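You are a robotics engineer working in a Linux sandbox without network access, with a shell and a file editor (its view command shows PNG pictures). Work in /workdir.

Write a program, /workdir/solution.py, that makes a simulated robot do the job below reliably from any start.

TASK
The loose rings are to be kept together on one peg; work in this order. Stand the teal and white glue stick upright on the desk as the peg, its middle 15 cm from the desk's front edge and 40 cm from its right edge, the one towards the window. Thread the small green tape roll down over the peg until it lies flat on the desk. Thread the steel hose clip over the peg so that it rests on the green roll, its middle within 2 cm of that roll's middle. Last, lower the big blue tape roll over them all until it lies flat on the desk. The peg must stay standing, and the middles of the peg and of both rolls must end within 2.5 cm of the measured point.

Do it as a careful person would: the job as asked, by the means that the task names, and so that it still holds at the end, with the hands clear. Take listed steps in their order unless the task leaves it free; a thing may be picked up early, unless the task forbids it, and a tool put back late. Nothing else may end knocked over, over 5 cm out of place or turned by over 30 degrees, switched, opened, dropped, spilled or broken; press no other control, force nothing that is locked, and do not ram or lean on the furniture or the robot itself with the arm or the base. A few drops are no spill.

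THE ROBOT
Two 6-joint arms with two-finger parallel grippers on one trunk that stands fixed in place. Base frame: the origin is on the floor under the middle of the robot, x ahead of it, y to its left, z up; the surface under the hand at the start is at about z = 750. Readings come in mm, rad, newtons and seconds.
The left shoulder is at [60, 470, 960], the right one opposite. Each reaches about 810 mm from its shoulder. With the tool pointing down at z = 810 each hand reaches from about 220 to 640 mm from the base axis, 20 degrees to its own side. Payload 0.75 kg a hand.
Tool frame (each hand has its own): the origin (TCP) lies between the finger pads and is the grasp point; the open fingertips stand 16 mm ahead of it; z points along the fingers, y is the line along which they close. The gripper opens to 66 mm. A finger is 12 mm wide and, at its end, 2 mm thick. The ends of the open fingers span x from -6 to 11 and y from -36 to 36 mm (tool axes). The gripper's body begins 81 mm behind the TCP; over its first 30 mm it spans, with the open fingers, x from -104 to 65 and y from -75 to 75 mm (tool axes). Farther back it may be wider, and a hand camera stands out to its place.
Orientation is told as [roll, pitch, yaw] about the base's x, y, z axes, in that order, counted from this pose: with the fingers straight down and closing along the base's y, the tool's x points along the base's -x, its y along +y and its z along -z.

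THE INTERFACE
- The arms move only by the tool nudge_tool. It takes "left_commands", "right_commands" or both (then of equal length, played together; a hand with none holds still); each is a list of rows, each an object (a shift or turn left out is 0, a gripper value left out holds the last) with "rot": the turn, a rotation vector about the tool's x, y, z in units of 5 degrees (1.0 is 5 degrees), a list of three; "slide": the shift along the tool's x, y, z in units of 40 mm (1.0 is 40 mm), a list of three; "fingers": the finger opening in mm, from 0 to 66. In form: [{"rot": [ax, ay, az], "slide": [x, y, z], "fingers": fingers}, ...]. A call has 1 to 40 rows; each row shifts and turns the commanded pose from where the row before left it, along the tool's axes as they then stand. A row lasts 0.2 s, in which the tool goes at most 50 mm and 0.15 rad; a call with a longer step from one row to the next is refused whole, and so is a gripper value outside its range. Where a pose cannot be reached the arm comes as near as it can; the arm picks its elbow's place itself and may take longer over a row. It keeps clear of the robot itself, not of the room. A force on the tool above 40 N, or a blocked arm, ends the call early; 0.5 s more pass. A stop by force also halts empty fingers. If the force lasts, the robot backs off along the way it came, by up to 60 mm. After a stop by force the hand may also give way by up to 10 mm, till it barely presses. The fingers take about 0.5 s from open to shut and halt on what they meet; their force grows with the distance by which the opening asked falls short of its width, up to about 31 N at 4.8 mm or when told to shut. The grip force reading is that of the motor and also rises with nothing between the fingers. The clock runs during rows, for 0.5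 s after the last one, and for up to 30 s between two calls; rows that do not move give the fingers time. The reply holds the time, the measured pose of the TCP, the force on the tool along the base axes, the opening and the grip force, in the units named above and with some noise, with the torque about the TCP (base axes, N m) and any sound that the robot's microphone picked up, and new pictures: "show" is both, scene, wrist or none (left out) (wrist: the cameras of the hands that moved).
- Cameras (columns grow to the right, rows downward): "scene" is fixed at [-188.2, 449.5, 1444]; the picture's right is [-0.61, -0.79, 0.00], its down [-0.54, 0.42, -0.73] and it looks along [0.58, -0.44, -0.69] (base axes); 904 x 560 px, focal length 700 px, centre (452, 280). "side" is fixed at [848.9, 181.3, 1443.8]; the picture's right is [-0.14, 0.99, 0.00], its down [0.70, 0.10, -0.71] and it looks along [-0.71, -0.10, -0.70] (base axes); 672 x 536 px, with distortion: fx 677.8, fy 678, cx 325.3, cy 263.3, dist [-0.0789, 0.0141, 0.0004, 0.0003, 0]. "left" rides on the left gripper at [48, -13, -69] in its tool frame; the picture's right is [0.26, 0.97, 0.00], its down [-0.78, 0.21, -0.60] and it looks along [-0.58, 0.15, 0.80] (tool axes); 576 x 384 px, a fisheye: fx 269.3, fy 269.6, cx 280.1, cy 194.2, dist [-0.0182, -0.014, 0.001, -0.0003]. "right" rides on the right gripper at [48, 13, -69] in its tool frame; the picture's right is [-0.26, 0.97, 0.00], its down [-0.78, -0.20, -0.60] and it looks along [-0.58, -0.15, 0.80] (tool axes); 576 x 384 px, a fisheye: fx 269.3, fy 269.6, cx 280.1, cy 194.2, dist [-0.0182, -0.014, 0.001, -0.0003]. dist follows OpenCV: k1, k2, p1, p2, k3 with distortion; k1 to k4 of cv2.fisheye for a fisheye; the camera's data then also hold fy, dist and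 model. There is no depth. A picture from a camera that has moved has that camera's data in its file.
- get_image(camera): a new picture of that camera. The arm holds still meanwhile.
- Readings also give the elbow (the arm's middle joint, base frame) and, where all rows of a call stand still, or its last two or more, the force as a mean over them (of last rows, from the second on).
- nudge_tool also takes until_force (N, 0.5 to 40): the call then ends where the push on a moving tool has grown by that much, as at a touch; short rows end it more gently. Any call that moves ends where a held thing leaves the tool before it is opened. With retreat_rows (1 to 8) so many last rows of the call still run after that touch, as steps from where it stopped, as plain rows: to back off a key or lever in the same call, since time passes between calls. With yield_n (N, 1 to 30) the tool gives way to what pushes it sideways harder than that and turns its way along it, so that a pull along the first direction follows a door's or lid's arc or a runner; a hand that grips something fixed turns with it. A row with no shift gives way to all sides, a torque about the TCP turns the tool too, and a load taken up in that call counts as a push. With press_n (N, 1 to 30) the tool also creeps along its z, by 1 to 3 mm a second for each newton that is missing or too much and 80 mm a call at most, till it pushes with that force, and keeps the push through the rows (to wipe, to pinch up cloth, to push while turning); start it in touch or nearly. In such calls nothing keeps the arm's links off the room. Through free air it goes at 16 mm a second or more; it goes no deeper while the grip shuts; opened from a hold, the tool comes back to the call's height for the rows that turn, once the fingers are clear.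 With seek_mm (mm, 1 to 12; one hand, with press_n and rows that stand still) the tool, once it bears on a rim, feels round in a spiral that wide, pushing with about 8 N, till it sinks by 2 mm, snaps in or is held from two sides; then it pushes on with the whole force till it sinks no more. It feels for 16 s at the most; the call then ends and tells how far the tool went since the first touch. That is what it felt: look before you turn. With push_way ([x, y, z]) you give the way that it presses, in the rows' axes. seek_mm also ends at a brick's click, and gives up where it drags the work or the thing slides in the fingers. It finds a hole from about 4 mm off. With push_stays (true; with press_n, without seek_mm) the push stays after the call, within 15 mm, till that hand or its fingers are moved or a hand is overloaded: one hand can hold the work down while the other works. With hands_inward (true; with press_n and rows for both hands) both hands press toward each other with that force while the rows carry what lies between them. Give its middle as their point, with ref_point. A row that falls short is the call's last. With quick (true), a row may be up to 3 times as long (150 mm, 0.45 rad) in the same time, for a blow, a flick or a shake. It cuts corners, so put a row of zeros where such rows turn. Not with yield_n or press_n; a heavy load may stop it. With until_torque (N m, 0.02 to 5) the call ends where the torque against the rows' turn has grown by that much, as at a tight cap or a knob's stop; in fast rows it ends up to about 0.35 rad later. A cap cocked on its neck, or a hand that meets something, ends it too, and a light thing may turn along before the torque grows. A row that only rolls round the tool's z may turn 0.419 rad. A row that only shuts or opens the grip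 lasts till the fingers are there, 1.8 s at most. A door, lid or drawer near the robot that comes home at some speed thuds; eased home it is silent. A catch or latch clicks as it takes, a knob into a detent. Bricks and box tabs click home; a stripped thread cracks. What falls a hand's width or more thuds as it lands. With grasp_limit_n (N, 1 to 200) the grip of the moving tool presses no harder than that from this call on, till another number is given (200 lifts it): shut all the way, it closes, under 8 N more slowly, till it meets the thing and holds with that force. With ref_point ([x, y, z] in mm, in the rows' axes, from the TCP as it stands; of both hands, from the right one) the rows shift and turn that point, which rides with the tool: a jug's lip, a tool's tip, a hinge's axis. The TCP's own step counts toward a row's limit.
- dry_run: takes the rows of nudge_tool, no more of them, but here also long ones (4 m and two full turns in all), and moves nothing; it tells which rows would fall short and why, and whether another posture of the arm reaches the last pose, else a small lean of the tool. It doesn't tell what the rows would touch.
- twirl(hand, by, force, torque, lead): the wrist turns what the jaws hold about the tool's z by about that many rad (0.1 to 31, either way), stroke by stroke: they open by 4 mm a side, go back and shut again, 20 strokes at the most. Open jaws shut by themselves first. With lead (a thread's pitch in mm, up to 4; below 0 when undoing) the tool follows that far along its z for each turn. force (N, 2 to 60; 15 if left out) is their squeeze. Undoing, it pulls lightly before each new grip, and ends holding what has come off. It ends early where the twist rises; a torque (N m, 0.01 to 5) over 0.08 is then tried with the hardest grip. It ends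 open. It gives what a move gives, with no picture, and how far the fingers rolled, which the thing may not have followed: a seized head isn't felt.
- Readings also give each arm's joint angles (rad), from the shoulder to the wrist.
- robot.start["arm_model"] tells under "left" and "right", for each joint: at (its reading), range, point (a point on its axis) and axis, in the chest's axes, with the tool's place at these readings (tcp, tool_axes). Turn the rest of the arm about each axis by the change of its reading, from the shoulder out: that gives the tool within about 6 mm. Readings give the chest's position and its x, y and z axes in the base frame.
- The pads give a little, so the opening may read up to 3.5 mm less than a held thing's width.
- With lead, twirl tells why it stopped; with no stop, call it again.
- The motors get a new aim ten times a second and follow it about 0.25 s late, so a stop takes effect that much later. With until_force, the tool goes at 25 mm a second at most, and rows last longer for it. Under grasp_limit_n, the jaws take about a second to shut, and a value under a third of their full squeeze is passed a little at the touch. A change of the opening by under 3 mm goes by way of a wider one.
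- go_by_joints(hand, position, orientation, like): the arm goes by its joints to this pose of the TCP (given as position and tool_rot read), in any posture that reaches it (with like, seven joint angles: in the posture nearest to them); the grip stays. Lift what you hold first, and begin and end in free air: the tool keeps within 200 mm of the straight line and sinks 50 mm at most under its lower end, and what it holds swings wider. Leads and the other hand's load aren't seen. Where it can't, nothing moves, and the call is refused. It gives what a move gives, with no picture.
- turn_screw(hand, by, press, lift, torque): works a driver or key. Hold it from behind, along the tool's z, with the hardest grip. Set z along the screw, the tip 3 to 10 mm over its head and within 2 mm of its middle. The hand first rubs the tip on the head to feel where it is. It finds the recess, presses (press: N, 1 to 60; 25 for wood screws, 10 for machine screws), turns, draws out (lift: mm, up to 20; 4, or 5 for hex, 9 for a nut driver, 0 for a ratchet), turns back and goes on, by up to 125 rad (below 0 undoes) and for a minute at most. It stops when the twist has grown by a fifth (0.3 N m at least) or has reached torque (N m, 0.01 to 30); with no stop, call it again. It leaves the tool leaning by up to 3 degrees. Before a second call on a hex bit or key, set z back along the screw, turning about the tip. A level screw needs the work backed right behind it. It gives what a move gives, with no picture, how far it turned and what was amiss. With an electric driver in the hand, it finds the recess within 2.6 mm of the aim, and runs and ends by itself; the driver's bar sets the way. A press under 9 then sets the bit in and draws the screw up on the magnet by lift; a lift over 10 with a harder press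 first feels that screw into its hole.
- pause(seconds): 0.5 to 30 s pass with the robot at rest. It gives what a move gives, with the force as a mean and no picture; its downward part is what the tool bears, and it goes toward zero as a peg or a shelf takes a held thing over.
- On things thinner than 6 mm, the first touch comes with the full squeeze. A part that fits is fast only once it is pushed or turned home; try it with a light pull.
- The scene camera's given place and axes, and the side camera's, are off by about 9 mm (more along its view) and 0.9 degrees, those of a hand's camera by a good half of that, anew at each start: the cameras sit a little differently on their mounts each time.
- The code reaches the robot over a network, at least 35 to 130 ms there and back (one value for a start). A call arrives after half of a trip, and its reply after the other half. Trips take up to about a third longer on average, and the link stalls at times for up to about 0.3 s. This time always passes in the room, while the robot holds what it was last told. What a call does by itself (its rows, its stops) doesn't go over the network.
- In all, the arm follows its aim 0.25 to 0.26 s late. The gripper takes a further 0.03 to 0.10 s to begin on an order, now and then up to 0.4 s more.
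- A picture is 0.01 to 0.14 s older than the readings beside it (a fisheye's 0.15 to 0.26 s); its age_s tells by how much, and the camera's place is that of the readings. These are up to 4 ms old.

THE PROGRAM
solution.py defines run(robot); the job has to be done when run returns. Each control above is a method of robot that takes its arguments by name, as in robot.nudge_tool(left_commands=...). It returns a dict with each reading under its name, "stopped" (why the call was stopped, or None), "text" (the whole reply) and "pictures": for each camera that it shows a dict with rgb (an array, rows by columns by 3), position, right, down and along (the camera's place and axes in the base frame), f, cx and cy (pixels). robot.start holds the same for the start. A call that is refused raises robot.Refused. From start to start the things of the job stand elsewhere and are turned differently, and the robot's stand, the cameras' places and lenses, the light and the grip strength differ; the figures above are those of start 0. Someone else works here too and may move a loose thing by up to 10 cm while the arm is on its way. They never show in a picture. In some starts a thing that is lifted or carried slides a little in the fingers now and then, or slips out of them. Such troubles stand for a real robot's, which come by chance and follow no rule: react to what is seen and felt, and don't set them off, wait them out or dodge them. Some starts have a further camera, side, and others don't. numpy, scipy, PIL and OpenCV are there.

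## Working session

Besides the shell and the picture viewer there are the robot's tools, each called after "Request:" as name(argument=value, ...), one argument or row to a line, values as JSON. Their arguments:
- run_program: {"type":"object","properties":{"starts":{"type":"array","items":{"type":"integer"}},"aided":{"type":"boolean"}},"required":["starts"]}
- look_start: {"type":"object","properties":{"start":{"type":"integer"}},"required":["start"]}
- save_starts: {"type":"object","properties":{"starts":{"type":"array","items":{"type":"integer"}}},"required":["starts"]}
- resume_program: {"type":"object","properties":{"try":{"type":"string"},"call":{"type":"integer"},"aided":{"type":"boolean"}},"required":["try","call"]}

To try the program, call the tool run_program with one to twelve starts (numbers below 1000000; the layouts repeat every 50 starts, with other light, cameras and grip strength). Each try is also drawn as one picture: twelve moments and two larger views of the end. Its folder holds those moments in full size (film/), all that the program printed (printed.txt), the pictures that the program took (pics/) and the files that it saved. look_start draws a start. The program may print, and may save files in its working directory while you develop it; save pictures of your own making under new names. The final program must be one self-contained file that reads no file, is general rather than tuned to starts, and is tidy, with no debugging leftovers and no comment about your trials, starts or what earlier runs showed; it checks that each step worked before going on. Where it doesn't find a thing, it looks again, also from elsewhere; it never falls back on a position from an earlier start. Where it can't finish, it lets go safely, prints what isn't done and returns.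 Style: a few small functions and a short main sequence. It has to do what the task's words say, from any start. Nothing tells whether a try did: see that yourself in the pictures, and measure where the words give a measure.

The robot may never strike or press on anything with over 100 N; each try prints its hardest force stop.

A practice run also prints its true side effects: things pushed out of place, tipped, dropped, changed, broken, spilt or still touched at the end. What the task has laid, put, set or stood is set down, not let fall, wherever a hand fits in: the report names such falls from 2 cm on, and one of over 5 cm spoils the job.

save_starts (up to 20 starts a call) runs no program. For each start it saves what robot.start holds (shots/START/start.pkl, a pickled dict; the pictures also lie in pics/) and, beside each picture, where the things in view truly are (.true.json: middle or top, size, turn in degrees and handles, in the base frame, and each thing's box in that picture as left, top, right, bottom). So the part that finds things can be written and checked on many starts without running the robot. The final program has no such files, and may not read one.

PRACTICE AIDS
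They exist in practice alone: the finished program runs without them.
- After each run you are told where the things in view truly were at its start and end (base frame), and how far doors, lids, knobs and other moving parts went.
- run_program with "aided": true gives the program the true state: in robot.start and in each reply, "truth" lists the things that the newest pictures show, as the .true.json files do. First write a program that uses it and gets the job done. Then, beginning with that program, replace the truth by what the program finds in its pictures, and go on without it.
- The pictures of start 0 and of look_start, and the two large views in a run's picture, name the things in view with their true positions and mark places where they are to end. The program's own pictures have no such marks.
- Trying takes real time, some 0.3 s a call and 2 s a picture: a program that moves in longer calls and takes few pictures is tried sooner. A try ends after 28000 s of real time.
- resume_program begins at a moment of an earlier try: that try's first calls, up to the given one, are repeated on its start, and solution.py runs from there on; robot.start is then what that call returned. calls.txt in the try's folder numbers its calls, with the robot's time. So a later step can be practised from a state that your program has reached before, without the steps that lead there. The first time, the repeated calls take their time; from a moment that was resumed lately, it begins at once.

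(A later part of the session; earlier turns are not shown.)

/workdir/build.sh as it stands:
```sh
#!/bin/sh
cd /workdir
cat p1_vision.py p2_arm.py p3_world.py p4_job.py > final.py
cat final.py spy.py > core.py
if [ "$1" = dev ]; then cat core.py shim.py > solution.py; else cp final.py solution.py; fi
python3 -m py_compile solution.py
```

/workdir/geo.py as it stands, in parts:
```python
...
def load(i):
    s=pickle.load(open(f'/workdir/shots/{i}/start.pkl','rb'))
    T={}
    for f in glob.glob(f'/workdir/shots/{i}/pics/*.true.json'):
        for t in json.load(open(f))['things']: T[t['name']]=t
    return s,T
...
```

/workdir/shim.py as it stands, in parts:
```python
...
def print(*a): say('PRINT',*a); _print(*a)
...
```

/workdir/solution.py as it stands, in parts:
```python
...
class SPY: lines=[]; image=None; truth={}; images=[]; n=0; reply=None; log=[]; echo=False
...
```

```bash
cd /workdir && python3 t_shove.py 049 | cut -c1-260; cat > t_shove2.py <<'E'
import sys,pickle,glob,numpy as np
np.set_printoptions(precision=1,suppress=True,linewidth=220)
for run in sorted(sum([glob.glob('runs/%s*'%a) for a in sys.argv[1:]],[])):
    log=pickle.load(open(run+'/log.pkl','rb'))
    T={};rows=[]
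    for name,k,r in log:
        new={t['name']:t for t in r.get('truth',[])}; T.update(new)
        if all(n in T for n in('glue stick','insulating tape','masking tape')):
            p,g,b=(np.array(T[n]['centre']) for n in('glue stick','insulating tape','masking tape'))
            if np.hypot(*(b-g)[:2])<30 and b[2]<790:
                rows.append((p,g,b,T['glue stick'].get('tilt',0),np.array(r['right_position']),r['right_grip_width'],bool(r['pictures']),r['call']))
    print(run)
    u=(rows[0][4]-rows[0][2])[:2]; u/=np.linalg.norm(u); o=rows[0][1]
    for p,g,b,t,h,w,pic,c in rows[-11:]:
        print('  call',c,'pic' if pic else '   ','towards hand: peg %.1f green %.1f blue %.1f hand %.1f'%tuple((x-o)[:2]@u for x in(p,g,b,h)),'blue z',b[2],'hand z',h[2],'tilt',t,'open',w)
E
python3 t_shove2.py 049
```

```text
049_start103 lean 27 peg-green away -0.6 peg shift [0 0 0 0 0 0 0 0 0 0 0 0 0 0 0 0 0 0 0 0 0 0] tilt [0, 0, 0, 0, 0, 0, 0, 0, 0, 0, 0, 0, 0, 0, 0, 0, 0, 0, 0, 0, 0, 0] green 0
049_start205 lean 25 peg-green away -0.8 peg shift [0 0 0 0 0 0 0 0 0 0 0 0 0 0 0 0 0 0 1 0 0 0 0 0 0] tilt [0, 0, 0, 0, 0, 0, 0, 0, 0, 0, 0, 0, 0, 0, 0, 0, 0, 0, 1, 1, 0, 0, 0, 0, 0] green 0
049_start211 lean 25 peg-green away -0.3 peg shift [0 0 0 0 0 0 0 0 0 0 0 0 0 0 0 0 0 0 0 0] tilt [0, 0, 0, 0, 0, 0, 0, 0, 0, 0, 0, 0, 0, 0, 0, 0, 0, 0, 0, 0] green 0
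049_start231 lean 31 peg-green away 1.4 peg shift [0 0 0 0 0 0 0 0 0 0 0 0 0 0 0 0 0 0 0 0 0 0 0 0] tilt [0, 0, 0, 0, 0, 0, 0, 0, 0, 0, 0, 0, 0, 0, 0, 0, 0, 0, 0, 0, 0, 0, 0, 0] green 0
runs/049_start103
  call 254     towards hand: peg -1.2 green 0.0 blue -0.5 hand 52.8 blue z 773.0 hand z 791.5 tilt 0 open 17.2
  call 255     towards hand: peg -1.2 green 0.0 blue -0.9 hand 52.3 blue z 772.0 hand z 790.6 tilt 0 open 17.2
  call 256 pic towards hand: peg -1.2 green 0.0 blue -0.9 hand 52.3 blue z 772.0 hand z 790.7 tilt 0 open 17.2
  call 257     towards hand: peg -1.2 green 0.0 blue 5.0 hand 58.7 blue z 763.0 hand z 782.1 tilt 0 open 17.2
  call 258 pic towards hand: peg -1.2 green 0.0 blue 5.8 hand 58.9 blue z 763.0 hand z 782.1 tilt 0 open 17.2
  call 259     towards hand: peg -1.2 green 0.0 blue 5.8 hand 60.7 blue z 762.0 hand z 781.1 tilt 0 open 25.4
  call 260 pic towards hand: peg -1.2 green 0.0 blue 5.8 hand 60.8 blue z 762.0 hand z 781.2 tilt 0 open 25.4
  call 261     towards hand: peg -1.2 green 0.0 blue 5.8 hand 57.6 blue z 762.0 hand z 898.4 tilt 0 open 25.4
  call 262     towards hand: peg -1.2 green 0.0 blue 5.8 hand 50.3 blue z 762.0 hand z 901.1 tilt 0 open 25.4
  call 263 pic towards hand: peg -1.2 green 0.0 blue 5.8 hand 50.7 blue z 762.0 hand z 901.5 tilt 0 open 25.4
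  call 264     towards hand: peg -1.2 green 0.0 blue 5.8 hand -216.8 blue z 762.0 hand z 979.7 tilt 0 open 25.4
runs/049_start205
  call 246 pic towards hand: peg -1.1 green 0.0 blue 0.0 hand 46.0 blue z 774.0 hand z 792.5 tilt 0 open 15.3
  call 247     towards hand: peg -1.1 green 0.0 blue 3.6 hand 49.4 blue z 763.0 hand z 781.7 tilt 0 open 15.3
  call 248     towards hand: peg -1.1 green 0.0 blue 3.6 hand 49.8 blue z 763.0 hand z 781.1 tilt 0 open 15.3
  call 249 pic towards hand: peg -1.1 green 0.0 blue 3.6 hand 49.8 blue z 763.0 hand z 781.1 tilt 0 open 15.3
  call 250     towards hand: peg -2.0 green 0.0 blue 3.6 hand 49.2 blue z 762.0 hand z 781.3 tilt 1 open 25.3
  call 251 pic towards hand: peg -1.1 green 0.0 blue 3.6 hand 49.2 blue z 762.0 hand z 781.3 tilt 1 open 25.3
  call 252     towards hand: peg -1.1 green 0.0 blue 3.6 hand 50.4 blue z 762.0 hand z 893.8 tilt 0 open 25.3
  call 253     towards hand: peg -1.1 green 0.0 blue 3.6 hand 50.7 blue z 762.0 hand z 899.6 tilt 0 open 25.3
  call 254     towards hand: peg -1.1 green 0.0 blue 3.6 hand 46.9 blue z 762.0 hand z 903.5 tilt 0 open 25.3
  call 255 pic towards hand: peg -1.1 green 0.0 blue 3.6 hand 46.8 blue z 762.0 hand z 903.7 tilt 0 open 25.3
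  call 256     towards hand: peg -1.1 green 0.0 blue 3.6 hand 112.9 blue z 762.0 hand z 987.7 tilt 0 open 25.3
runs/049_start211
  call 221 pic towards hand: peg -2.4 green 0.0 blue 0.0 hand 52.4 blue z 787.0 hand z 807.5 tilt 0 open 15.1
  call 222     towards hand: peg -2.4 green 0.0 blue -1.0 hand 51.4 blue z 774.0 hand z 794.3 tilt 0 open 15.1
  call 223 pic towards hand: peg -2.4 green 0.0 blue -1.0 hand 51.5 blue z 773.0 hand z 793.7 tilt 0 open 15.1
  call 224     towards hand: peg -2.4 green 0.0 blue 1.9 hand 54.6 blue z 763.0 hand z 783.3 tilt 0 open 15.1
  call 225 pic towards hand: peg -2.4 green 0.0 blue 2.9 hand 54.7 blue z 763.0 hand z 783.3 tilt 0 open 15.1
  call 226     towards hand: peg -2.4 green 0.0 blue 2.6 hand 57.6 blue z 762.0 hand z 783.7 tilt 0 open 25.1
  call 227 pic towards hand: peg -2.4 green 0.0 blue 2.6 hand 57.6 blue z 762.0 hand z 783.5 tilt 0 open 25.1
  call 228     towards hand: peg -2.4 green 0.0 blue 2.6 hand 56.0 blue z 762.0 hand z 897.2 tilt 0 open 25.1
  call 229     towards hand: peg -2.4 green 0.0 blue 2.6 hand 56.0 blue z 762.0 hand z 901.8 tilt 0 open 25.1
  call 230 pic towards hand: peg -2.4 green 0.0 blue 2.6 hand 56.0 blue z 762.0 hand z 901.5 tilt 0 open 25.1
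  call 231     towards hand: peg -2.4 green 0.0 blue 2.6 hand -272.9 blue z 762.0 hand z 987.8 tilt 0 open 25.1
runs/049_start231
  call 195 pic towards hand: peg -2.0 green 0.0 blue -0.1 hand 48.3 blue z 786.0 hand z 807.2 tilt 0 open 15.4
  call 196     towards hand: peg -2.0 green 0.0 blue -1.1 hand 47.4 blue z 772.0 hand z 792.0 tilt 0 open 15.4
  call 197 pic towards hand: peg -2.0 green 0.0 blue -1.1 hand 47.5 blue z 772.0 hand z 791.8 tilt 0 open 15.4
  call 198     towards hand: peg -2.0 green 0.0 blue 4.2 hand 53.2 blue z 763.0 hand z 783.6 tilt 0 open 15.4
  call 199 pic towards hand: peg -2.0 green 0.0 blue 5.3 hand 53.6 blue z 763.0 hand z 783.7 tilt 0 open 15.4
  call 200     towards hand: peg -2.0 green 0.0 blue 5.3 hand 54.8 blue z 762.0 hand z 784.2 tilt 0 open 25.4
  call 201 pic towards hand: peg -2.0 green 0.0 blue 5.3 hand 55.0 blue z 762.0 hand z 784.2 tilt 0 open 25.4
  call 202     towards hand: peg -2.0 green 0.0 blue 5.3 hand 48.8 blue z 762.0 hand z 901.2 tilt 0 open 25.4
  call 203     towards hand: peg -2.0 green 0.0 blue 5.3 hand 54.1 blue z 762.0 hand z 904.4 tilt 0 open 25.4
  call 204 pic towards hand: peg -2.0 green 0.0 blue 5.3 hand 53.8 blue z 762.0 hand z 904.5 tilt 0 open 25.4
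  call 205     towards hand: peg -2.0 green 0.0 blue 5.3 hand -123.6 blue z 762.0 hand z 983.5 tilt 0 open 25.4
```

```bash
cd /workdir && ./build.sh && cp solution.py old/final_049.py && for p in p1_vision p2_arm p3_world p4_job; do cp $p.py old/${p}_049.py; done && diff old/final_044.py solution.py; grep -c "SPY\|truth\|open(" solution.py; awk 'length>122' solution.py | wc -l
```

```text
894a895,897
> FINGER_ROOM = 4     # the blue roll lands this far towards the hand, so that the inner finger opens clear of the peg
> 
> 
954a958
>     aside = FINGER_ROOM * (thing is world.blue) * -np.sign(hand.grip[1, 3]) * tool[:3, 1]
956c960
<         if hand.glide(level(hand, tool, shifted(target(), -2.5 * UP)), 4)[2] < 3.5:
---
>         if hand.glide(level(hand, tool, shifted(target(), aside - 2.5 * UP)), 4)[2] < 3.5:
0
0
```

Request:
run_program(
  starts=[224,226,229,232,233,237,238,239,240,281],
)

```text
start 224: the program ran to its end; ended at 527 s after 339 calls; force stops 0; side effects: none; picture: runs/050_start224/film.png
truly, at the start (base frame, mm): glue stick middle [532.0, 154.0, 798.0], turned -134.0 degrees; teal desk front strip top [435.0, 400.0, 750.0], turned -90.0 degrees; insulating tape middle [361.0, 97.0, 759.0], turned -143.0 degrees; hose clip middle [409.0, -172.0, 756.0], turned -105.0 degrees; masking tape middle [366.0, 333.0, 762.0], turned -54.0 degrees; rear belt selector middle [596.0, 312.0, 802.0], turned to 0.0 degrees (shut -45.0, open 45.0); speed dial middle [596.0, 246.0, 802.0], turned to 90.0 degrees (shut 0.0, open 180.0); front belt selector middle [596.0, 378.0, 802.0], turned to 0.0 degrees (shut -45.0, open 45.0); mode dial middle [596.0, 181.0, 802.0], turned to 0.0 degrees (shut 0.0, open 60.0); jog button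 middle [659.0, 265.0, 794.0], slid to -0.0 (shut 0.0, open 3.0); reset button middle [659.0, 230.0, 794.0], slid to -0.0 (shut 0.0, open 3.0); emergency stop button middle [658.0, 179.0, 819.0], slid to 0.0 (shut 0.0, open 6.0); power switch middle [659.0, 390.0, 796.0], turned to 11.0 degrees (shut -11.0, open 11.0); blue-spot cap middle [611.0, 83.0, 821.0], turned -90.0 degrees; blue-topped cylinder middle [611.0, 83.0, 789.0], turned -90.0 degrees; speed table note middle [619.0, 479.0, 751.0]
truly, at the end (base frame, mm): glue stick middle [453.0, -71.0, 798.0], turned 178.0 degrees; teal desk front strip top [435.0, 400.0, 750.0], turned -90.0 degrees; insulating tape middle [455.0, -71.0, 759.0], turned 160.0 degrees; hose clip middle [448.0, -71.0, 775.0], turned -80.0 degrees; masking tape middle [459.0, -71.0, 762.0], turned -77.0 degrees; front belt selector middle [596.0, 378.0, 802.0], turned to 0.0 degrees (shut -45.0, open 45.0); rear belt selector middle [596.0, 312.0, 802.0], turned to 0.0 degrees (shut -45.0, open 45.0); speed dial middle [596.0, 246.0, 802.0], turned to 90.0 degrees (shut 0.0, open 180.0); mode dial middle [596.0, 181.0, 802.0], turned to 0.0 degrees (shut 0.0, open 60.0); power switch middle [659.0, 390.0, 796.0], turned to 11.0 degrees (shut -11.0, open 11.0); speed table note middle [619.0, 479.0, 751.0]; jog button middle [659.0, 265.0, 794.0], slid to -0.0 (shut 0.0, open 3.0); reject bin middle [645.0, -235.0, 775.0], turned -90.0 degrees; reset button middle [659.0, 230.0, 794.0], slid to -0.0 (shut 0.0, open 3.0)
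truly, parts that move: rear belt selector turns from -45 (shut) to 45 (open) degrees: 0 at the start, 0 to 0 on the way, 0 at the end; speed dial turns from 0 (shut) to 180 (open) degrees: 90 at the start, 90 to 90 on the way, 90 at the end; front belt selector turns from -45 (shut) to 45 (open) degrees: 0 at the start, 0 to 0 on the way, 0 at the end; mode dial turns from 0 (shut) to 60 (open) degrees: 0 at the start, 0 to 0 on the way, 0 at the end; jog button slides from 0 (shut) to 3 (open) mm: -0 at the start, -0 to -0 on the way, -0 at the end; reset button slides from 0 (shut) to 3 (open) mm: -0 at the start, -0 to -0 on the way, -0 at the end; emergency stop button slides from 0 (shut) to 6 (open) mm: 0 at the start, 0 to 0 on the way, 0 at the end; power switch turns from -11 (shut) to 11 (open) degrees: 11 at the start, 11 to 11 on the way, 11 at the end
Trying again: the hose clip slipped out of the fingers.
Trying again: the hose clip lies otherwise than planned.
Trying again: the blue tape roll slipped out of the fingers.
The peg stands with all three rings on it.

start 226: the program ran to its end; ended at 414 s after 270 calls; force stops 0; side effects: none; picture: runs/050_start226/film.png
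truly, at the start (base frame, mm): glue stick middle [424.0, 56.0, 798.0], turned -58.0 degrees; teal desk front strip top [385.0, 400.0, 750.0], turned -90.0 degrees; insulating tape middle [421.0, 156.0, 759.0], turned -106.0 degrees; hose clip middle [313.0, -216.0, 756.0], turned -139.0 degrees; masking tape middle [443.0, 270.0, 762.0], turned 179.0 degrees; mode dial middle [546.0, 181.0, 802.0], turned to 0.0 degrees (shut 0.0, open 60.0); speed dial middle [546.0, 246.0, 802.0], turned to 90.0 degrees (shut 0.0, open 180.0); rear belt selector middle [546.0, 312.0, 802.0], turned to 0.0 degrees (shut -45.0, open 45.0); blue-spot cap middle [561.0, 83.0, 821.0], turned -90.0 degrees; emergency stop button middle [608.0, 179.0, 819.0], slid to 0.0 (shut 0.0, open 6.0); front belt selector middle [546.0, 378.0, 802.0], turned to 0.0 degrees (shut -45.0, open 45.0); blue-topped cylinder middle [561.0, 83.0, 789.0], turned -90.0 degrees; reset button middle [609.0, 230.0, 794.0], slid to -0.0 (shut 0.0, open 3.0); jog button middle [609.0, 265.0, 794.0], slid to -0.0 (shut 0.0, open 3.0); green-spot cap middle [561.0, 11.0, 821.0], turned -40.0 degrees; yellow-spot cap middle [629.0, 83.0, 821.0], turned 10.0 degrees
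truly, at the end (base frame, mm): glue stick middle [401.0, -68.0, 798.0], turned -72.0 degrees; teal desk front strip top [385.0, 400.0, 750.0], turned -90.0 degrees; insulating tape middle [402.0, -70.0, 759.0], turned -175.0 degrees; hose clip middle [398.0, -71.0, 775.0], turned -71.0 degrees; masking tape middle [403.0, -65.0, 762.0], turned -15.0 degrees; front belt selector middle [546.0, 378.0, 802.0], turned to 0.0 degrees (shut -45.0, open 45.0); rear belt selector middle [546.0, 312.0, 802.0], turned to 0.0 degrees (shut -45.0, open 45.0); speed dial middle [546.0, 246.0, 802.0], turned to 90.0 degrees (shut 0.0, open 180.0); power switch middle [609.0, 390.0, 796.0], turned to 11.0 degrees (shut -11.0, open 11.0); speed table note middle [569.0, 479.0, 751.0]; mode dial middle [546.0, 181.0, 802.0], turned to 0.0 degrees (shut 0.0, open 60.0); reject bin middle [595.0, -235.0, 775.0], turned -90.0 degrees; jog button middle [609.0, 265.0, 794.0], slid to -0.0 (shut 0.0, open 3.0); reset button middle [609.0, 230.0, 794.0], slid to -0.0 (shut 0.0, open 3.0); emergency stop button middle [608.0, 179.0, 819.0], slid to 0.0 (shut 0.0, open 6.0); blue-spot cap middle [561.0, 83.0, 821.0], turned -90.0 degrees
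truly, parts that move: mode dial turns from 0 (shut) to 60 (open) degrees: 0 at the start, 0 to 0 on the way, 0 at the end; speed dial turns from 0 (shut) to 180 (open) degrees: 90 at the start, 90 to 90 on the way, 90 at the end; rear belt selector turns from -45 (shut) to 45 (open) degrees: 0 at the start, 0 to 0 on the way, 0 at the end; emergency stop button slides from 0 (shut) to 6 (open) mm: 0 at the start, 0 to 0 on the way, 0 at the end; front belt selector turns from -45 (shut) to 45 (open) degrees: 0 at the start, 0 to 0 on the way, 0 at the end; reset button slides from 0 (shut) to 3 (open) mm: -0 at the start, -0 to -0 on the way, -0 at the end; jog button slides from 0 (shut) to 3 (open) mm: -0 at the start, -0 to -0 on the way, -0 at the end; power switch turns from -11 (shut) to 11 (open) degrees: 11 at the start, 11 to 11 on the way, 11 at the end
Trying again: the green tape roll lies otherwise than planned.
Trying again: the blue tape roll slipped out of the fingers.
The peg stands with all three rings on it.

start 229: the program ran to its end; ended at 449 s after 298 calls; force stops 0; side effects: none; picture: runs/050_start229/film.png
truly, at the start (base frame, mm): glue stick middle [438.0, 159.0, 798.0], turned -58.0 degrees; teal desk front strip top [385.0, 450.0, 750.0], turned -90.0 degrees; insulating tape middle [412.0, 64.0, 759.0], turned 69.0 degrees; hose clip middle [397.0, -168.0, 756.0], turned -175.0 degrees; masking tape middle [299.0, 378.0, 762.0], turned 11.0 degrees; mode dial middle [546.0, 231.0, 802.0], turned to 0.0 degrees (shut 0.0, open 60.0); blue-spot cap middle [561.0, 133.0, 821.0], turned -90.0 degrees; speed dial middle [546.0, 296.0, 802.0], turned to 90.0 degrees (shut 0.0, open 180.0); blue-topped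 cylinder middle [561.0, 133.0, 789.0], turned -90.0 degrees; green-spot cap middle [561.0, 61.0, 821.0], turned -40.0 degrees; emergency stop button middle [608.0, 229.0, 819.0], slid to 0.0 (shut 0.0, open 6.0); rear belt selector middle [546.0, 362.0, 802.0], turned to 0.0 degrees (shut -45.0, open 45.0); green-topped cylinder middle [561.0, 61.0, 789.0], turned -40.0 degrees; reset button middle [609.0, 280.0, 794.0], slid to -0.0 (shut 0.0, open 3.0); yellow-spot cap middle [629.0, 133.0, 821.0], turned 10.0 degrees; jog button middle [609.0, 315.0, 794.0], slid to -0.0 (shut 0.0, open 3.0)
truly, at the end (base frame, mm): glue stick middle [403.0, -17.0, 798.0], turned -94.0 degrees; teal desk front strip top [385.0, 450.0, 750.0], turned -90.0 degrees; insulating tape middle [403.0, -15.0, 759.0], turned 64.0 degrees; hose clip middle [405.0, -14.0, 775.0], turned 163.0 degrees; masking tape middle [400.0, -13.0, 762.0], turned -16.0 degrees; rear belt selector middle [546.0, 362.0, 802.0], turned to 0.0 degrees (shut -45.0, open 45.0); front belt selector middle [546.0, 428.0, 802.0], turned to 0.0 degrees (shut -45.0, open 45.0); speed dial middle [546.0, 296.0, 802.0], turned to 90.0 degrees (shut 0.0, open 180.0); mode dial middle [546.0, 231.0, 802.0], turned to 0.0 degrees (shut 0.0, open 60.0); power switch middle [609.0, 440.0, 796.0], turned to 11.0 degrees (shut -11.0, open 11.0); jog button middle [609.0, 315.0, 794.0], slid to -0.0 (shut 0.0, open 3.0); reset button middle [609.0, 280.0, 794.0], slid to -0.0 (shut 0.0, open 3.0); emergency stop button middle [608.0, 229.0, 819.0], slid to 0.0 (shut 0.0, open 6.0); speed table note middle [569.0, 529.0, 751.0]; blue-spot cap middle [561.0, 133.0, 821.0], turned -90.0 degrees; blue-topped cylinder middle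 [561.0, 133.0, 789.0], turned -90.0 degrees
truly, parts that move: mode dial turns from 0 (shut) to 60 (open) degrees: 0 at the start, 0 to 0 on the way, 0 at the end; speed dial turns from 0 (shut) to 180 (open) degrees: 90 at the start, 90 to 90 on the way, 90 at the end; emergency stop button slides from 0 (shut) to 6 (open) mm: 0 at the start, 0 to 0 on the way, 0 at the end; rear belt selector turns from -45 (shut) to 45 (open) degrees: 0 at the start, 0 to 0 on the way, 0 at the end; reset button slides from 0 (shut) to 3 (open) mm: -0 at the start, -0 to -0 on the way, -0 at the end; jog button slides from 0 (shut) to 3 (open) mm: -0 at the start, -0 to -0 on the way, -0 at the end; front belt selector turns from -45 (shut) to 45 (open) degrees: 0 at the start, 0 to 0 on the way, 0 at the end; power switch turns from -11 (shut) to 11 (open) degrees: 11 at the start, 11 to 11 on the way, 11 at the end
The peg stands with all three rings on it.

start 232: the program ran to its end; ended at 420 s after 277 calls; force stops 0; side effects: none; picture: runs/050_start232/film.png
truly, at the start (base frame, mm): glue stick middle [536.0, 25.0, 798.0], turned -47.0 degrees; teal desk front strip top [435.0, 400.0, 750.0], turned -90.0 degrees; insulating tape middle [356.0, -45.0, 759.0], turned -137.0 degrees; hose clip middle [521.0, -166.0, 756.0], turned -163.0 degrees; masking tape middle [499.0, 238.0, 762.0], turned 20.0 degrees; blue-spot cap middle [611.0, 83.0, 821.0], turned -90.0 degrees; mode dial middle [596.0, 181.0, 802.0], turned to 0.0 degrees (shut 0.0, open 60.0); green-spot cap middle [611.0, 11.0, 821.0], turned -40.0 degrees; blue-topped cylinder middle [611.0, 83.0, 789.0], turned -90.0 degrees; speed dial middle [596.0, 246.0, 802.0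], turned to 90.0 degrees (shut 0.0, open 180.0); green-topped cylinder middle [611.0, 11.0, 789.0], turned -40.0 degrees; emergency stop button middle [658.0, 179.0, 819.0], slid to 0.0 (shut 0.0, open 6.0); rear belt selector middle [596.0, 312.0, 802.0], turned to 0.0 degrees (shut -45.0, open 45.0); pass bin middle [645.0, -105.0, 775.0], turned -90.0 degrees; yellow-spot cap middle [679.0, 83.0, 821.0], turned 10.0 degrees; orange-spot cap middle [679.0, 11.0, 821.0], turned 60.0 degrees
truly, at the end (base frame, mm): glue stick middle [454.0, -67.0, 798.0], turned -139.0 degrees; teal desk front strip top [435.0, 400.0, 750.0], turned -90.0 degrees; insulating tape middle [454.0, -66.0, 759.0], turned -95.0 degrees; hose clip middle [449.0, -68.0, 775.0], turned -84.0 degrees; masking tape middle [459.0, -67.0, 762.0], turned 21.0 degrees; front belt selector middle [596.0, 378.0, 802.0], turned to 0.0 degrees (shut -45.0, open 45.0); rear belt selector middle [596.0, 312.0, 802.0], turned to 0.0 degrees (shut -45.0, open 45.0); speed dial middle [596.0, 246.0, 802.0], turned to 90.0 degrees (shut 0.0, open 180.0); mode dial middle [596.0, 181.0, 802.0], turned to 0.0 degrees (shut 0.0, open 60.0); speed table note middle [619.0, 479.0, 751.0]; power switch middle [659.0, 390.0, 796.0], turned to 11.0 degrees (shut -11.0, open 11.0); reject bin middle [645.0, -235.0, 775.0], turned -90.0 degrees; jog button middle [659.0, 265.0, 794.0], slid to -0.0 (shut 0.0, open 3.0); reset button middle [659.0, 230.0, 794.0], slid to -0.0 (shut 0.0, open 3.0)
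truly, parts that move: mode dial turns from 0 (shut) to 60 (open) degrees: 0 at the start, 0 to 0 on the way, 0 at the end; speed dial turns from 0 (shut) to 180 (open) degrees: 90 at the start, 90 to 90 on the way, 90 at the end; emergency stop button slides from 0 (shut) to 6 (open) mm: 0 at the start, 0 to 0 on the way, 0 at the end; rear belt selector turns from -45 (shut) to 45 (open) degrees: 0 at the start, 0 to 0 on the way, 0 at the end; front belt selector turns from -45 (shut) to 45 (open) degrees: 0 at the start, 0 to 0 on the way, 0 at the end; reset button slides from 0 (shut) to 3 (open) mm: -0 at the start, -0 to -0 on the way, -0 at the end; jog button slides from 0 (shut) to 3 (open) mm: -0 at the start, -0 to -0 on the way, -0 at the end; power switch turns from -11 (shut) to 11 (open) degrees: 11 at the start, 11 to 11 on the way, 11 at the end
Trying again: the green tape roll lies otherwise than planned.
The peg stands with all three rings on it.

start 233: the program ran to its end; ended at 379 s after 258 calls; force stops 0; side effects: none; picture: runs/050_start233/film.png
truly, at the start (base frame, mm): glue stick middle [487.0, 83.0, 798.0], turned -132.0 degrees; teal desk front strip top [385.0, 350.0, 750.0], turned -90.0 degrees; insulating tape middle [378.0, -40.0, 759.0], turned -88.0 degrees; hose clip middle [452.0, -208.0, 756.0], turned -73.0 degrees; masking tape middle [386.0, 229.0, 762.0], turned -147.0 degrees; mode dial middle [546.0, 131.0, 802.0], turned to 0.0 degrees (shut 0.0, open 60.0); blue-spot cap middle [561.0, 33.0, 821.0], turned -90.0 degrees; speed dial middle [546.0, 196.0, 802.0], turned to 90.0 degrees (shut 0.0, open 180.0); green-spot cap middle [561.0, -39.0, 821.0], turned -40.0 degrees;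 blue-topped cylinder middle [561.0, 33.0, 789.0], turned -90.0 degrees; emergency stop button middle [608.0, 129.0, 819.0], slid to 0.0 (shut 0.0, open 6.0); rear belt selector middle [546.0, 262.0, 802.0], turned to 0.0 degrees (shut -45.0, open 45.0); green-topped cylinder middle [561.0, -39.0, 789.0], turned -40.0 degrees; reset button middle [609.0, 180.0, 794.0], slid to -0.0 (shut 0.0, open 3.0); yellow-spot cap middle [629.0, 33.0, 821.0], turned 10.0 degrees; jog button middle [609.0, 215.0, 794.0], slid to -0.0 (shut 0.0, open 3.0)
truly, at the end (base frame, mm): glue stick middle [402.0, -119.0, 798.0], turned 146.0 degrees; teal desk front strip top [385.0, 350.0, 750.0], turned -90.0 degrees; insulating tape middle [402.0, -117.0, 759.0], turned -66.0 degrees; hose clip middle [401.0, -122.0, 775.0], turned -24.0 degrees; masking tape middle [402.0, -114.0, 762.0], turned 130.0 degrees; front belt selector middle [546.0, 328.0, 802.0], turned to 0.0 degrees (shut -45.0, open 45.0); rear belt selector middle [546.0, 262.0, 802.0], turned to 0.0 degrees (shut -45.0, open 45.0); speed dial middle [546.0, 196.0, 802.0], turned to 90.0 degrees (shut 0.0, open 180.0); speed table note middle [569.0, 429.0, 751.0]; power switch middle [609.0, 340.0, 796.0], turned to 11.0 degrees (shut -11.0, open 11.0); reject bin middle [595.0, -285.0, 775.0], turned -90.0 degrees; mode dial middle [546.0, 131.0, 802.0], turned to 0.0 degrees (shut 0.0, open 60.0); jog button middle [609.0, 215.0, 794.0], slid to -0.0 (shut 0.0, open 3.0); reset button middle [609.0, 180.0, 794.0], slid to -0.0 (shut 0.0, open 3.0); front drive wheel middle [641.0, 534.0, 801.0], turned to 0.0 degrees (shut 0.0, open 360.0); emergency stop button middle [608.0, 129.0, 819.0], slid to 0.0 (shut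 0.0, open 6.0)
truly, parts that move: mode dial turns from 0 (shut) to 60 (open) degrees: 0 at the start, 0 to 0 on the way, 0 at the end; speed dial turns from 0 (shut) to 180 (open) degrees: 90 at the start, 90 to 90 on the way, 90 at the end; emergency stop button slides from 0 (shut) to 6 (open) mm: 0 at the start, 0 to 0 on the way, 0 at the end; rear belt selector turns from -45 (shut) to 45 (open) degrees: 0 at the start, 0 to 0 on the way, 0 at the end; reset button slides from 0 (shut) to 3 (open) mm: -0 at the start, -0 to -0 on the way, -0 at the end; jog button slides from 0 (shut) to 3 (open) mm: -0 at the start, -0 to -0 on the way, -0 at the end; front belt selector turns from -45 (shut) to 45 (open) degrees: 0 at the start, 0 to 0 on the way, 0 at the end; power switch turns from -11 (shut) to 11 (open) degrees: 11 at the start, 11 to 11 on the way, 11 at the end
The peg stands with all three rings on it.

start 237: the program ran to its end; ended at 420 s after 288 calls; force stops 0; side effects: none; picture: runs/050_start237/film.png
truly, at the start (base frame, mm): glue stick middle [488.0, 127.0, 798.0], turned -31.0 degrees; teal desk front strip top [385.0, 450.0, 750.0], turned -90.0 degrees; insulating tape middle [331.0, -15.0, 759.0], turned 1.0 degrees; hose clip middle [459.0, -160.0, 756.0], turned -95.0 degrees; masking tape middle [388.0, 365.0, 762.0], turned 82.0 degrees; reject bin middle [595.0, -185.0, 775.0], turned -90.0 degrees; pass bin middle [595.0, -55.0, 775.0], turned -90.0 degrees; green-spot cap middle [561.0, 61.0, 821.0], turned -40.0 degrees; green-topped cylinder middle [561.0, 61.0, 789.0], turned -40.0 degrees; orange-spot cap middle [629.0, 61.0, 821.0], turned 60.0 degrees; blue-spot cap middle [561.0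, 133.0, 821.0], turned -90.0 degrees; orange-topped cylinder middle [629.0, 61.0, 789.0], turned 60.0 degrees; mode dial middle [546.0, 231.0, 802.0], turned to 0.0 degrees (shut 0.0, open 60.0); blue-topped cylinder middle [561.0, 133.0, 789.0], turned -90.0 degrees; grey test piece tray middle [595.0, 97.0, 759.0], turned -90.0 degrees; speed dial middle [546.0, 296.0, 802.0], turned to 90.0 degrees (shut 0.0, open 180.0)
truly, at the end (base frame, mm): glue stick middle [403.0, -18.0, 798.0], turned -92.0 degrees; teal desk front strip top [385.0, 450.0, 750.0], turned -90.0 degrees; insulating tape middle [404.0, -16.0, 759.0], turned 10.0 degrees; hose clip middle [399.0, -20.0, 775.0], turned -50.0 degrees; masking tape middle [404.0, -11.0, 762.0], turned -25.0 degrees; rear belt selector middle [546.0, 362.0, 802.0], turned to 0.0 degrees (shut -45.0, open 45.0); front belt selector middle [546.0, 428.0, 802.0], turned to 0.0 degrees (shut -45.0, open 45.0); speed dial middle [546.0, 296.0, 802.0], turned to 90.0 degrees (shut 0.0, open 180.0); mode dial middle [546.0, 231.0, 802.0], turned to 0.0 degrees (shut 0.0, open 60.0); power switch middle [609.0, 440.0, 796.0], turned to 11.0 degrees (shut -11.0, open 11.0); jog button middle [609.0, 315.0, 794.0], slid to -0.0 (shut 0.0, open 3.0); reset button middle [609.0, 280.0, 794.0], slid to -0.0 (shut 0.0, open 3.0); emergency stop button middle [608.0, 229.0, 819.0], slid to 0.0 (shut 0.0, open 6.0); speed table note middle [569.0, 529.0, 751.0]; blue-spot cap middle [561.0, 133.0, 821.0], turned -90.0 degrees; reject bin middle [595.0, -185.0, 775.0], turned -90.0 degrees
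truly, parts that move: mode dial turns from 0 (shut) to 60 (open) degrees: 0 at the start, 0 to 0 on the way, 0 at the end; speed dial turns from 0 (shut) to 180 (open) degrees: 90 at the start, 90 to 90 on the way, 90 at the end; emergency stop button slides from 0 (shut) to 6 (open) mm: 0 at the start, 0 to 0 on the way, 0 at the end; rear belt selector turns from -45 (shut) to 45 (open) degrees: 0 at the start, 0 to 0 on the way, 0 at the end; reset button slides from 0 (shut) to 3 (open) mm: -0 at the start, -0 to -0 on the way, -0 at the end; front belt selector turns from -45 (shut) to 45 (open) degrees: 0 at the start, 0 to 0 on the way, 0 at the end; power switch turns from -11 (shut) to 11 (open) degrees: 11 at the start, 11 to 11 on the way, 11 at the end; jog button slides from 0 (shut) to 3 (open) mm: -0 at the start, -0 to -0 on the way, -0 at the end
Trying again: the blue tape roll slipped out of the fingers.
The peg stands with all three rings on it.

start 238: the program ran to its end; ended at 465 s after 308 calls; force stops 0; side effects: none; picture: runs/050_start238/film.png
truly, at the start (base frame, mm): glue stick middle [488.0, 89.0, 798.0], turned 15.0 degrees; teal desk front strip top [385.0, 400.0, 750.0], turned -90.0 degrees; insulating tape middle [347.0, 47.0, 759.0], turned -19.0 degrees; hose clip middle [462.0, -223.0, 756.0], turned -95.0 degrees; masking tape middle [443.0, 240.0, 762.0], turned -10.0 degrees; mode dial middle [546.0, 181.0, 802.0], turned to 0.0 degrees (shut 0.0, open 60.0); speed dial middle [546.0, 246.0, 802.0], turned to 90.0 degrees (shut 0.0, open 180.0); blue-spot cap middle [561.0, 83.0, 821.0], turned -90.0 degrees; green-spot cap middle [561.0, 11.0, 821.0], turned -40.0 degrees; rear belt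 selector middle [546.0, 312.0, 802.0], turned to 0.0 degrees (shut -45.0, open 45.0); emergency stop button middle [608.0, 179.0, 819.0], slid to 0.0 (shut 0.0, open 6.0); reject bin middle [595.0, -235.0, 775.0], turned -90.0 degrees; pass bin middle [595.0, -105.0, 775.0], turned -90.0 degrees; blue-topped cylinder middle [561.0, 83.0, 789.0], turned -90.0 degrees; green-topped cylinder middle [561.0, 11.0, 789.0], turned -40.0 degrees; reset button middle [609.0, 230.0, 794.0], slid to -0.0 (shut 0.0, open 3.0)
truly, at the end (base frame, mm): glue stick middle [404.0, -67.0, 798.0], turned -55.0 degrees; teal desk front strip top [385.0, 400.0, 750.0], turned -90.0 degrees; insulating tape middle [406.0, -65.0, 759.0], turned -59.0 degrees; hose clip middle [401.0, -70.0, 775.0], turned -50.0 degrees; masking tape middle [410.0, -66.0, 762.0], turned -105.0 degrees; front belt selector middle [546.0, 378.0, 802.0], turned to 0.0 degrees (shut -45.0, open 45.0); rear belt selector middle [546.0, 312.0, 802.0], turned to 0.0 degrees (shut -45.0, open 45.0); speed dial middle [546.0, 246.0, 802.0], turned to 90.0 degrees (shut 0.0, open 180.0); power switch middle [609.0, 390.0, 796.0], turned to 11.0 degrees (shut -11.0, open 11.0); mode dial middle [546.0, 181.0, 802.0], turned to 0.0 degrees (shut 0.0, open 60.0); speed table note middle [569.0, 479.0, 751.0]; jog button middle [609.0, 265.0, 794.0], slid to -0.0 (shut 0.0, open 3.0); reject bin middle [595.0, -235.0, 775.0], turned -90.0 degrees; reset button middle [609.0, 230.0, 794.0], slid to -0.0 (shut 0.0, open 3.0); emergency stop button middle [608.0, 179.0, 819.0], slid to 0.0 (shut 0.0, open 6.0); blue-spot cap middle [561.0, 83.0, 821.0], turned -90.0 degrees
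truly, parts that move: mode dial turns from 0 (shut) to 60 (open) degrees: 0 at the start, 0 to 0 on the way, 0 at the end; speed dial turns from 0 (shut) to 180 (open) degrees: 90 at the start, 90 to 90 on the way, 90 at the end; rear belt selector turns from -45 (shut) to 45 (open) degrees: 0 at the start, 0 to 0 on the way, 0 at the end; emergency stop button slides from 0 (shut) to 6 (open) mm: 0 at the start, 0 to 0 on the way, 0 at the end; reset button slides from 0 (shut) to 3 (open) mm: -0 at the start, -0 to -0 on the way, -0 at the end; jog button slides from 0 (shut) to 3 (open) mm: -0 at the start, -0 to -0 on the way, -0 at the end; front belt selector turns from -45 (shut) to 45 (open) degrees: 0 at the start, 0 to 0 on the way, 0 at the end; power switch turns from -11 (shut) to 11 (open) degrees: 11 at the start, 11 to 11 on the way, 11 at the end
Trying again: the blue tape roll slipped out of the fingers.
Trying again: the blue tape roll slipped out of the fingers.
The peg stands with all three rings on it.

start 239: the program ran to its end; ended at 467 s after 300 calls; force stops 0; side effects: none; picture: runs/050_start239/film.png
truly, at the start (base frame, mm): glue stick middle [472.0, 159.0, 798.0], turned 130.0 degrees; teal desk front strip top [385.0, 450.0, 750.0], turned -90.0 degrees; insulating tape middle [333.0, 72.0, 759.0], turned 26.0 degrees; hose clip middle [293.0, -102.0, 756.0], turned 66.0 degrees; masking tape middle [454.0, 351.0, 762.0], turned 158.0 degrees; speed dial middle [546.0, 296.0, 802.0], turned to 90.0 degrees (shut 0.0, open 180.0); rear belt selector middle [546.0, 362.0, 802.0], turned to 0.0 degrees (shut -45.0, open 45.0); mode dial middle [546.0, 231.0, 802.0], turned to 0.0 degrees (shut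 0.0, open 60.0); front belt selector middle [546.0, 428.0, 802.0], turned to 0.0 degrees (shut -45.0, open 45.0); jog button middle [609.0, 315.0, 794.0], slid to -0.0 (shut 0.0, open 3.0); emergency stop button middle [608.0, 229.0, 819.0], slid to 0.0 (shut 0.0, open 6.0); reset button middle [609.0, 280.0, 794.0], slid to -0.0 (shut 0.0, open 3.0); blue-spot cap middle [561.0, 133.0, 821.0], turned -90.0 degrees; power switch middle [609.0, 440.0, 796.0], turned to 11.0 degrees (shut -11.0, open 11.0); blue-topped cylinder middle [561.0, 133.0, 789.0], turned -90.0 degrees; yellow-spot cap middle [629.0, 133.0, 821.0], turned 10.0 degrees
truly, at the end (base frame, mm): glue stick middle [402.0, -20.0, 798.0], turned 59.0 degrees; teal desk front strip top [385.0, 450.0, 750.0], turned -90.0 degrees; insulating tape middle [402.0, -18.0, 759.0], turned 81.0 degrees; hose clip middle [406.0, -20.0, 775.0], turned 98.0 degrees; masking tape middle [401.0, -14.0, 762.0], turned 47.0 degrees; rear belt selector middle [546.0, 362.0, 802.0], turned to 0.0 degrees (shut -45.0, open 45.0); front belt selector middle [546.0, 428.0, 802.0], turned to 0.0 degrees (shut -45.0, open 45.0); speed dial middle [546.0, 296.0, 802.0], turned to 90.0 degrees (shut 0.0, open 180.0); mode dial middle [546.0, 231.0, 802.0], turned to 0.0 degrees (shut 0.0, open 60.0); power switch middle [609.0, 440.0, 796.0], turned to 11.0 degrees (shut -11.0, open 11.0); jog button middle [609.0, 315.0, 794.0], slid to -0.0 (shut 0.0, open 3.0); reset button middle [609.0, 280.0, 794.0], slid to -0.0 (shut 0.0, open 3.0); emergency stop button middle [608.0, 229.0, 819.0], slid to 0.0 (shut 0.0, open 6.0); speed table note middle [569.0, 529.0, 751.0]; blue-spot cap middle [561.0, 133.0, 821.0], turned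 -90.0 degrees; blue-topped cylinder middle [561.0, 133.0, 789.0], turned -90.0 degrees
truly, parts that move: speed dial turns from 0 (shut) to 180 (open) degrees: 90 at the start, 90 to 90 on the way, 90 at the end; rear belt selector turns from -45 (shut) to 45 (open) degrees: 0 at the start, 0 to 0 on the way, 0 at the end; mode dial turns from 0 (shut) to 60 (open) degrees: 0 at the start, 0 to 0 on the way, 0 at the end; front belt selector turns from -45 (shut) to 45 (open) degrees: 0 at the start, 0 to 0 on the way, 0 at the end; jog button slides from 0 (shut) to 3 (open) mm: -0 at the start, -0 to -0 on the way, -0 at the end; emergency stop button slides from 0 (shut) to 6 (open) mm: 0 at the start, 0 to 0 on the way, 0 at the end; reset button slides from 0 (shut) to 3 (open) mm: -0 at the start, -0 to -0 on the way, -0 at the end; power switch turns from -11 (shut) to 11 (open) degrees: 11 at the start, 11 to 11 on the way, 11 at the end
Trying again: the hose clip slipped out of the fingers.
The peg stands with all three rings on it.

start 240: the program ran to its end; ended at 397 s after 279 calls; force stops 0; side effects: none; picture: runs/050_start240/film.png
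truly, at the start (base frame, mm): glue stick middle [436.0, -3.0, 798.0], turned 19.0 degrees; teal desk front strip top [385.0, 400.0, 750.0], turned -90.0 degrees; insulating tape middle [286.0, 34.0, 759.0], turned 66.0 degrees; hose clip middle [372.0, -199.0, 756.0], turned -176.0 degrees; masking tape middle [422.0, 141.0, 762.0], turned -42.0 degrees; blue-spot cap middle [561.0, 83.0, 821.0], turned -90.0 degrees; green-spot cap middle [561.0, 11.0, 821.0], turned -40.0 degrees; mode dial middle [546.0, 181.0, 802.0], turned to 0.0 degrees (shut 0.0, open 60.0); blue-topped cylinder middle [561.0, 83.0, 789.0], turned -90.0 degrees; green-topped cylinder middle [561.0, 11.0, 789.0], turned -40.0 degrees; speed dial middle [546.0, 246.0, 802.0], turned to 90.0 degrees (shut 0.0, open 180.0); yellow-spot cap middle [629.0, 83.0, 821.0], turned 10.0 degrees; emergency stop button middle [608.0, 179.0, 819.0], slid to 0.0 (shut 0.0, open 6.0); orange-spot cap middle [629.0, 11.0, 821.0], turned 60.0 degrees; grey test piece tray middle [595.0, 47.0, 759.0], turned -90.0 degrees; yellow-topped cylinder middle [629.0, 83.0, 789.0], turned 10.0 degrees
truly, at the end (base frame, mm): glue stick middle [403.0, -67.0, 798.0], turned 2.0 degrees; teal desk front strip top [385.0, 400.0, 750.0], turned -90.0 degrees; insulating tape middle [406.0, -68.0, 759.0], turned -24.0 degrees; hose clip middle [405.0, -65.0, 775.0], turned 159.0 degrees; masking tape middle [411.0, -68.0, 762.0], turned -22.0 degrees; front belt selector middle [546.0, 378.0, 802.0], turned to 0.0 degrees (shut -45.0, open 45.0); rear belt selector middle [546.0, 312.0, 802.0], turned to 0.0 degrees (shut -45.0, open 45.0); speed dial middle [546.0, 246.0, 802.0], turned to 90.0 degrees (shut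 0.0, open 180.0); power switch middle [609.0, 390.0, 796.0], turned to 11.0 degrees (shut -11.0, open 11.0); mode dial middle [546.0, 181.0, 802.0], turned to 0.0 degrees (shut 0.0, open 60.0); speed table note middle [569.0, 479.0, 751.0]; jog button middle [609.0, 265.0, 794.0], slid to -0.0 (shut 0.0, open 3.0); reset button middle [609.0, 230.0, 794.0], slid to -0.0 (shut 0.0, open 3.0); reject bin middle [595.0, -235.0, 775.0], turned -90.0 degrees; emergency stop button middle [608.0, 179.0, 819.0], slid to 0.0 (shut 0.0, open 6.0); blue-spot cap middle [561.0, 83.0, 821.0], turned -90.0 degrees
truly, parts that move: mode dial turns from 0 (shut) to 60 (open) degrees: 0 at the start, 0 to 0 on the way, 0 at the end; speed dial turns from 0 (shut) to 180 (open) degrees: 90 at the start, 90 to 90 on the way, 90 at the end; emergency stop button slides from 0 (shut) to 6 (open) mm: 0 at the start, 0 to 0 on the way, 0 at the end; rear belt selector turns from -45 (shut) to 45 (open) degrees: 0 at the start, 0 to 0 on the way, 0 at the end; front belt selector turns from -45 (shut) to 45 (open) degrees: 0 at the start, 0 to 0 on the way, 0 at the end; reset button slides from 0 (shut) to 3 (open) mm: -0 at the start, -0 to -0 on the way, -0 at the end; jog button slides from 0 (shut) to 3 (open) mm: -0 at the start, -0 to -0 on the way, -0 at the end; power switch turns from -11 (shut) to 11 (open) degrees: 11 at the start, 11 to 11 on the way, 11 at the end
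Trying again: the blue tape roll slipped out of the fingers.
The peg stands with all three rings on it.

start 281: the program ran to its end; ended at 280 s after 181 calls; force stops 0; side effects: none; picture: runs/050_start281/film.png
truly, at the start (base frame, mm): glue stick middle [469.0, -15.0, 798.0], turned -131.0 degrees; teal desk front strip top [385.0, 350.0, 750.0], turned -90.0 degrees; insulating tape middle [458.0, 54.0, 759.0], turned -95.0 degrees; hose clip middle [398.0, -286.0, 756.0], turned -34.0 degrees; masking tape middle [316.0, 161.0, 762.0], turned -145.0 degrees; mode dial middle [546.0, 131.0, 802.0], turned to 0.0 degrees (shut 0.0, open 60.0); blue-spot cap middle [561.0, 33.0, 821.0], turned -90.0 degrees; speed dial middle [546.0, 196.0, 802.0], turned to 90.0 degrees (shut 0.0, open 180.0); blue-topped cylinder middle [561.0, 33.0, 789.0], turned -90.0 degrees; green-spot cap middle [561.0, -39.0, 821.0], turned -40.0 degrees; emergency stop button middle [608.0, 129.0, 819.0], slid to 0.0 (shut 0.0, open 6.0); green-topped cylinder middle [561.0, -39.0, 789.0], turned -40.0 degrees; yellow-spot cap middle [629.0, 33.0, 821.0], turned 10.0 degrees; rear belt selector middle [546.0, 262.0, 802.0], turned to 0.0 degrees (shut -45.0, open 45.0); reset button middle [609.0, 180.0, 794.0], slid to -0.0 (shut 0.0, open 3.0); yellow-topped cylinder middle [629.0, 33.0, 789.0], turned 10.0 degrees
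truly, at the end (base frame, mm): glue stick middle [405.0, -117.0, 798.0], turned -150.0 degrees; teal desk front strip top [385.0, 350.0, 750.0], turned -90.0 degrees; insulating tape middle [407.0, -115.0, 759.0], turned -145.0 degrees; hose clip middle [405.0, -120.0, 775.0], turned -14.0 degrees; masking tape middle [412.0, -114.0, 762.0], turned -95.0 degrees; front belt selector middle [546.0, 328.0, 802.0], turned to 0.0 degrees (shut -45.0, open 45.0); rear belt selector middle [546.0, 262.0, 802.0], turned to 0.0 degrees (shut -45.0, open 45.0); speed table note middle [569.0, 429.0, 751.0]; speed dial middle [546.0, 196.0, 802.0], turned to 90.0 degrees (shut 0.0, open 180.0); power switch middle [609.0, 340.0, 796.0], turned to 11.0 degrees (shut -11.0, open 11.0); reject bin middle [595.0, -285.0, 775.0], turned -90.0 degrees; mode dial middle [546.0, 131.0, 802.0], turned to 0.0 degrees (shut 0.0, open 60.0); jog button middle [609.0, 215.0, 794.0], slid to -0.0 (shut 0.0, open 3.0); front drive wheel middle [641.0, 534.0, 801.0], turned to 0.0 degrees (shut 0.0, open 360.0); reset button middle [609.0, 180.0, 794.0], slid to -0.0 (shut 0.0, open 3.0); pass bin middle [595.0, -155.0, 775.0], turned -90.0 degrees
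truly, parts that move: mode dial turns from 0 (shut) to 60 (open) degrees: 0 at the start, 0 to 0 on the way, 0 at the end; speed dial turns from 0 (shut) to 180 (open) degrees: 90 at the start, 90 to 90 on the way, 90 at the end; emergency stop button slides from 0 (shut) to 6 (open) mm: 0 at the start, 0 to 0 on the way, 0 at the end; rear belt selector turns from -45 (shut) to 45 (open) degrees: 0 at the start, 0 to 0 on the way, 0 at the end; reset button slides from 0 (shut) to 3 (open) mm: -0 at the start, -0 to -0 on the way, -0 at the end; front belt selector turns from -45 (shut) to 45 (open) degrees: 0 at the start, 0 to 0 on the way, 0 at the end; jog button slides from 0 (shut) to 3 (open) mm: -0 at the start, -0 to -0 on the way, -0 at the end; power switch turns from -11 (shut) to 11 (open) degrees: 11 at the start, 11 to 11 on the way, 11 at the end
The peg stands with all three rings on it.
```

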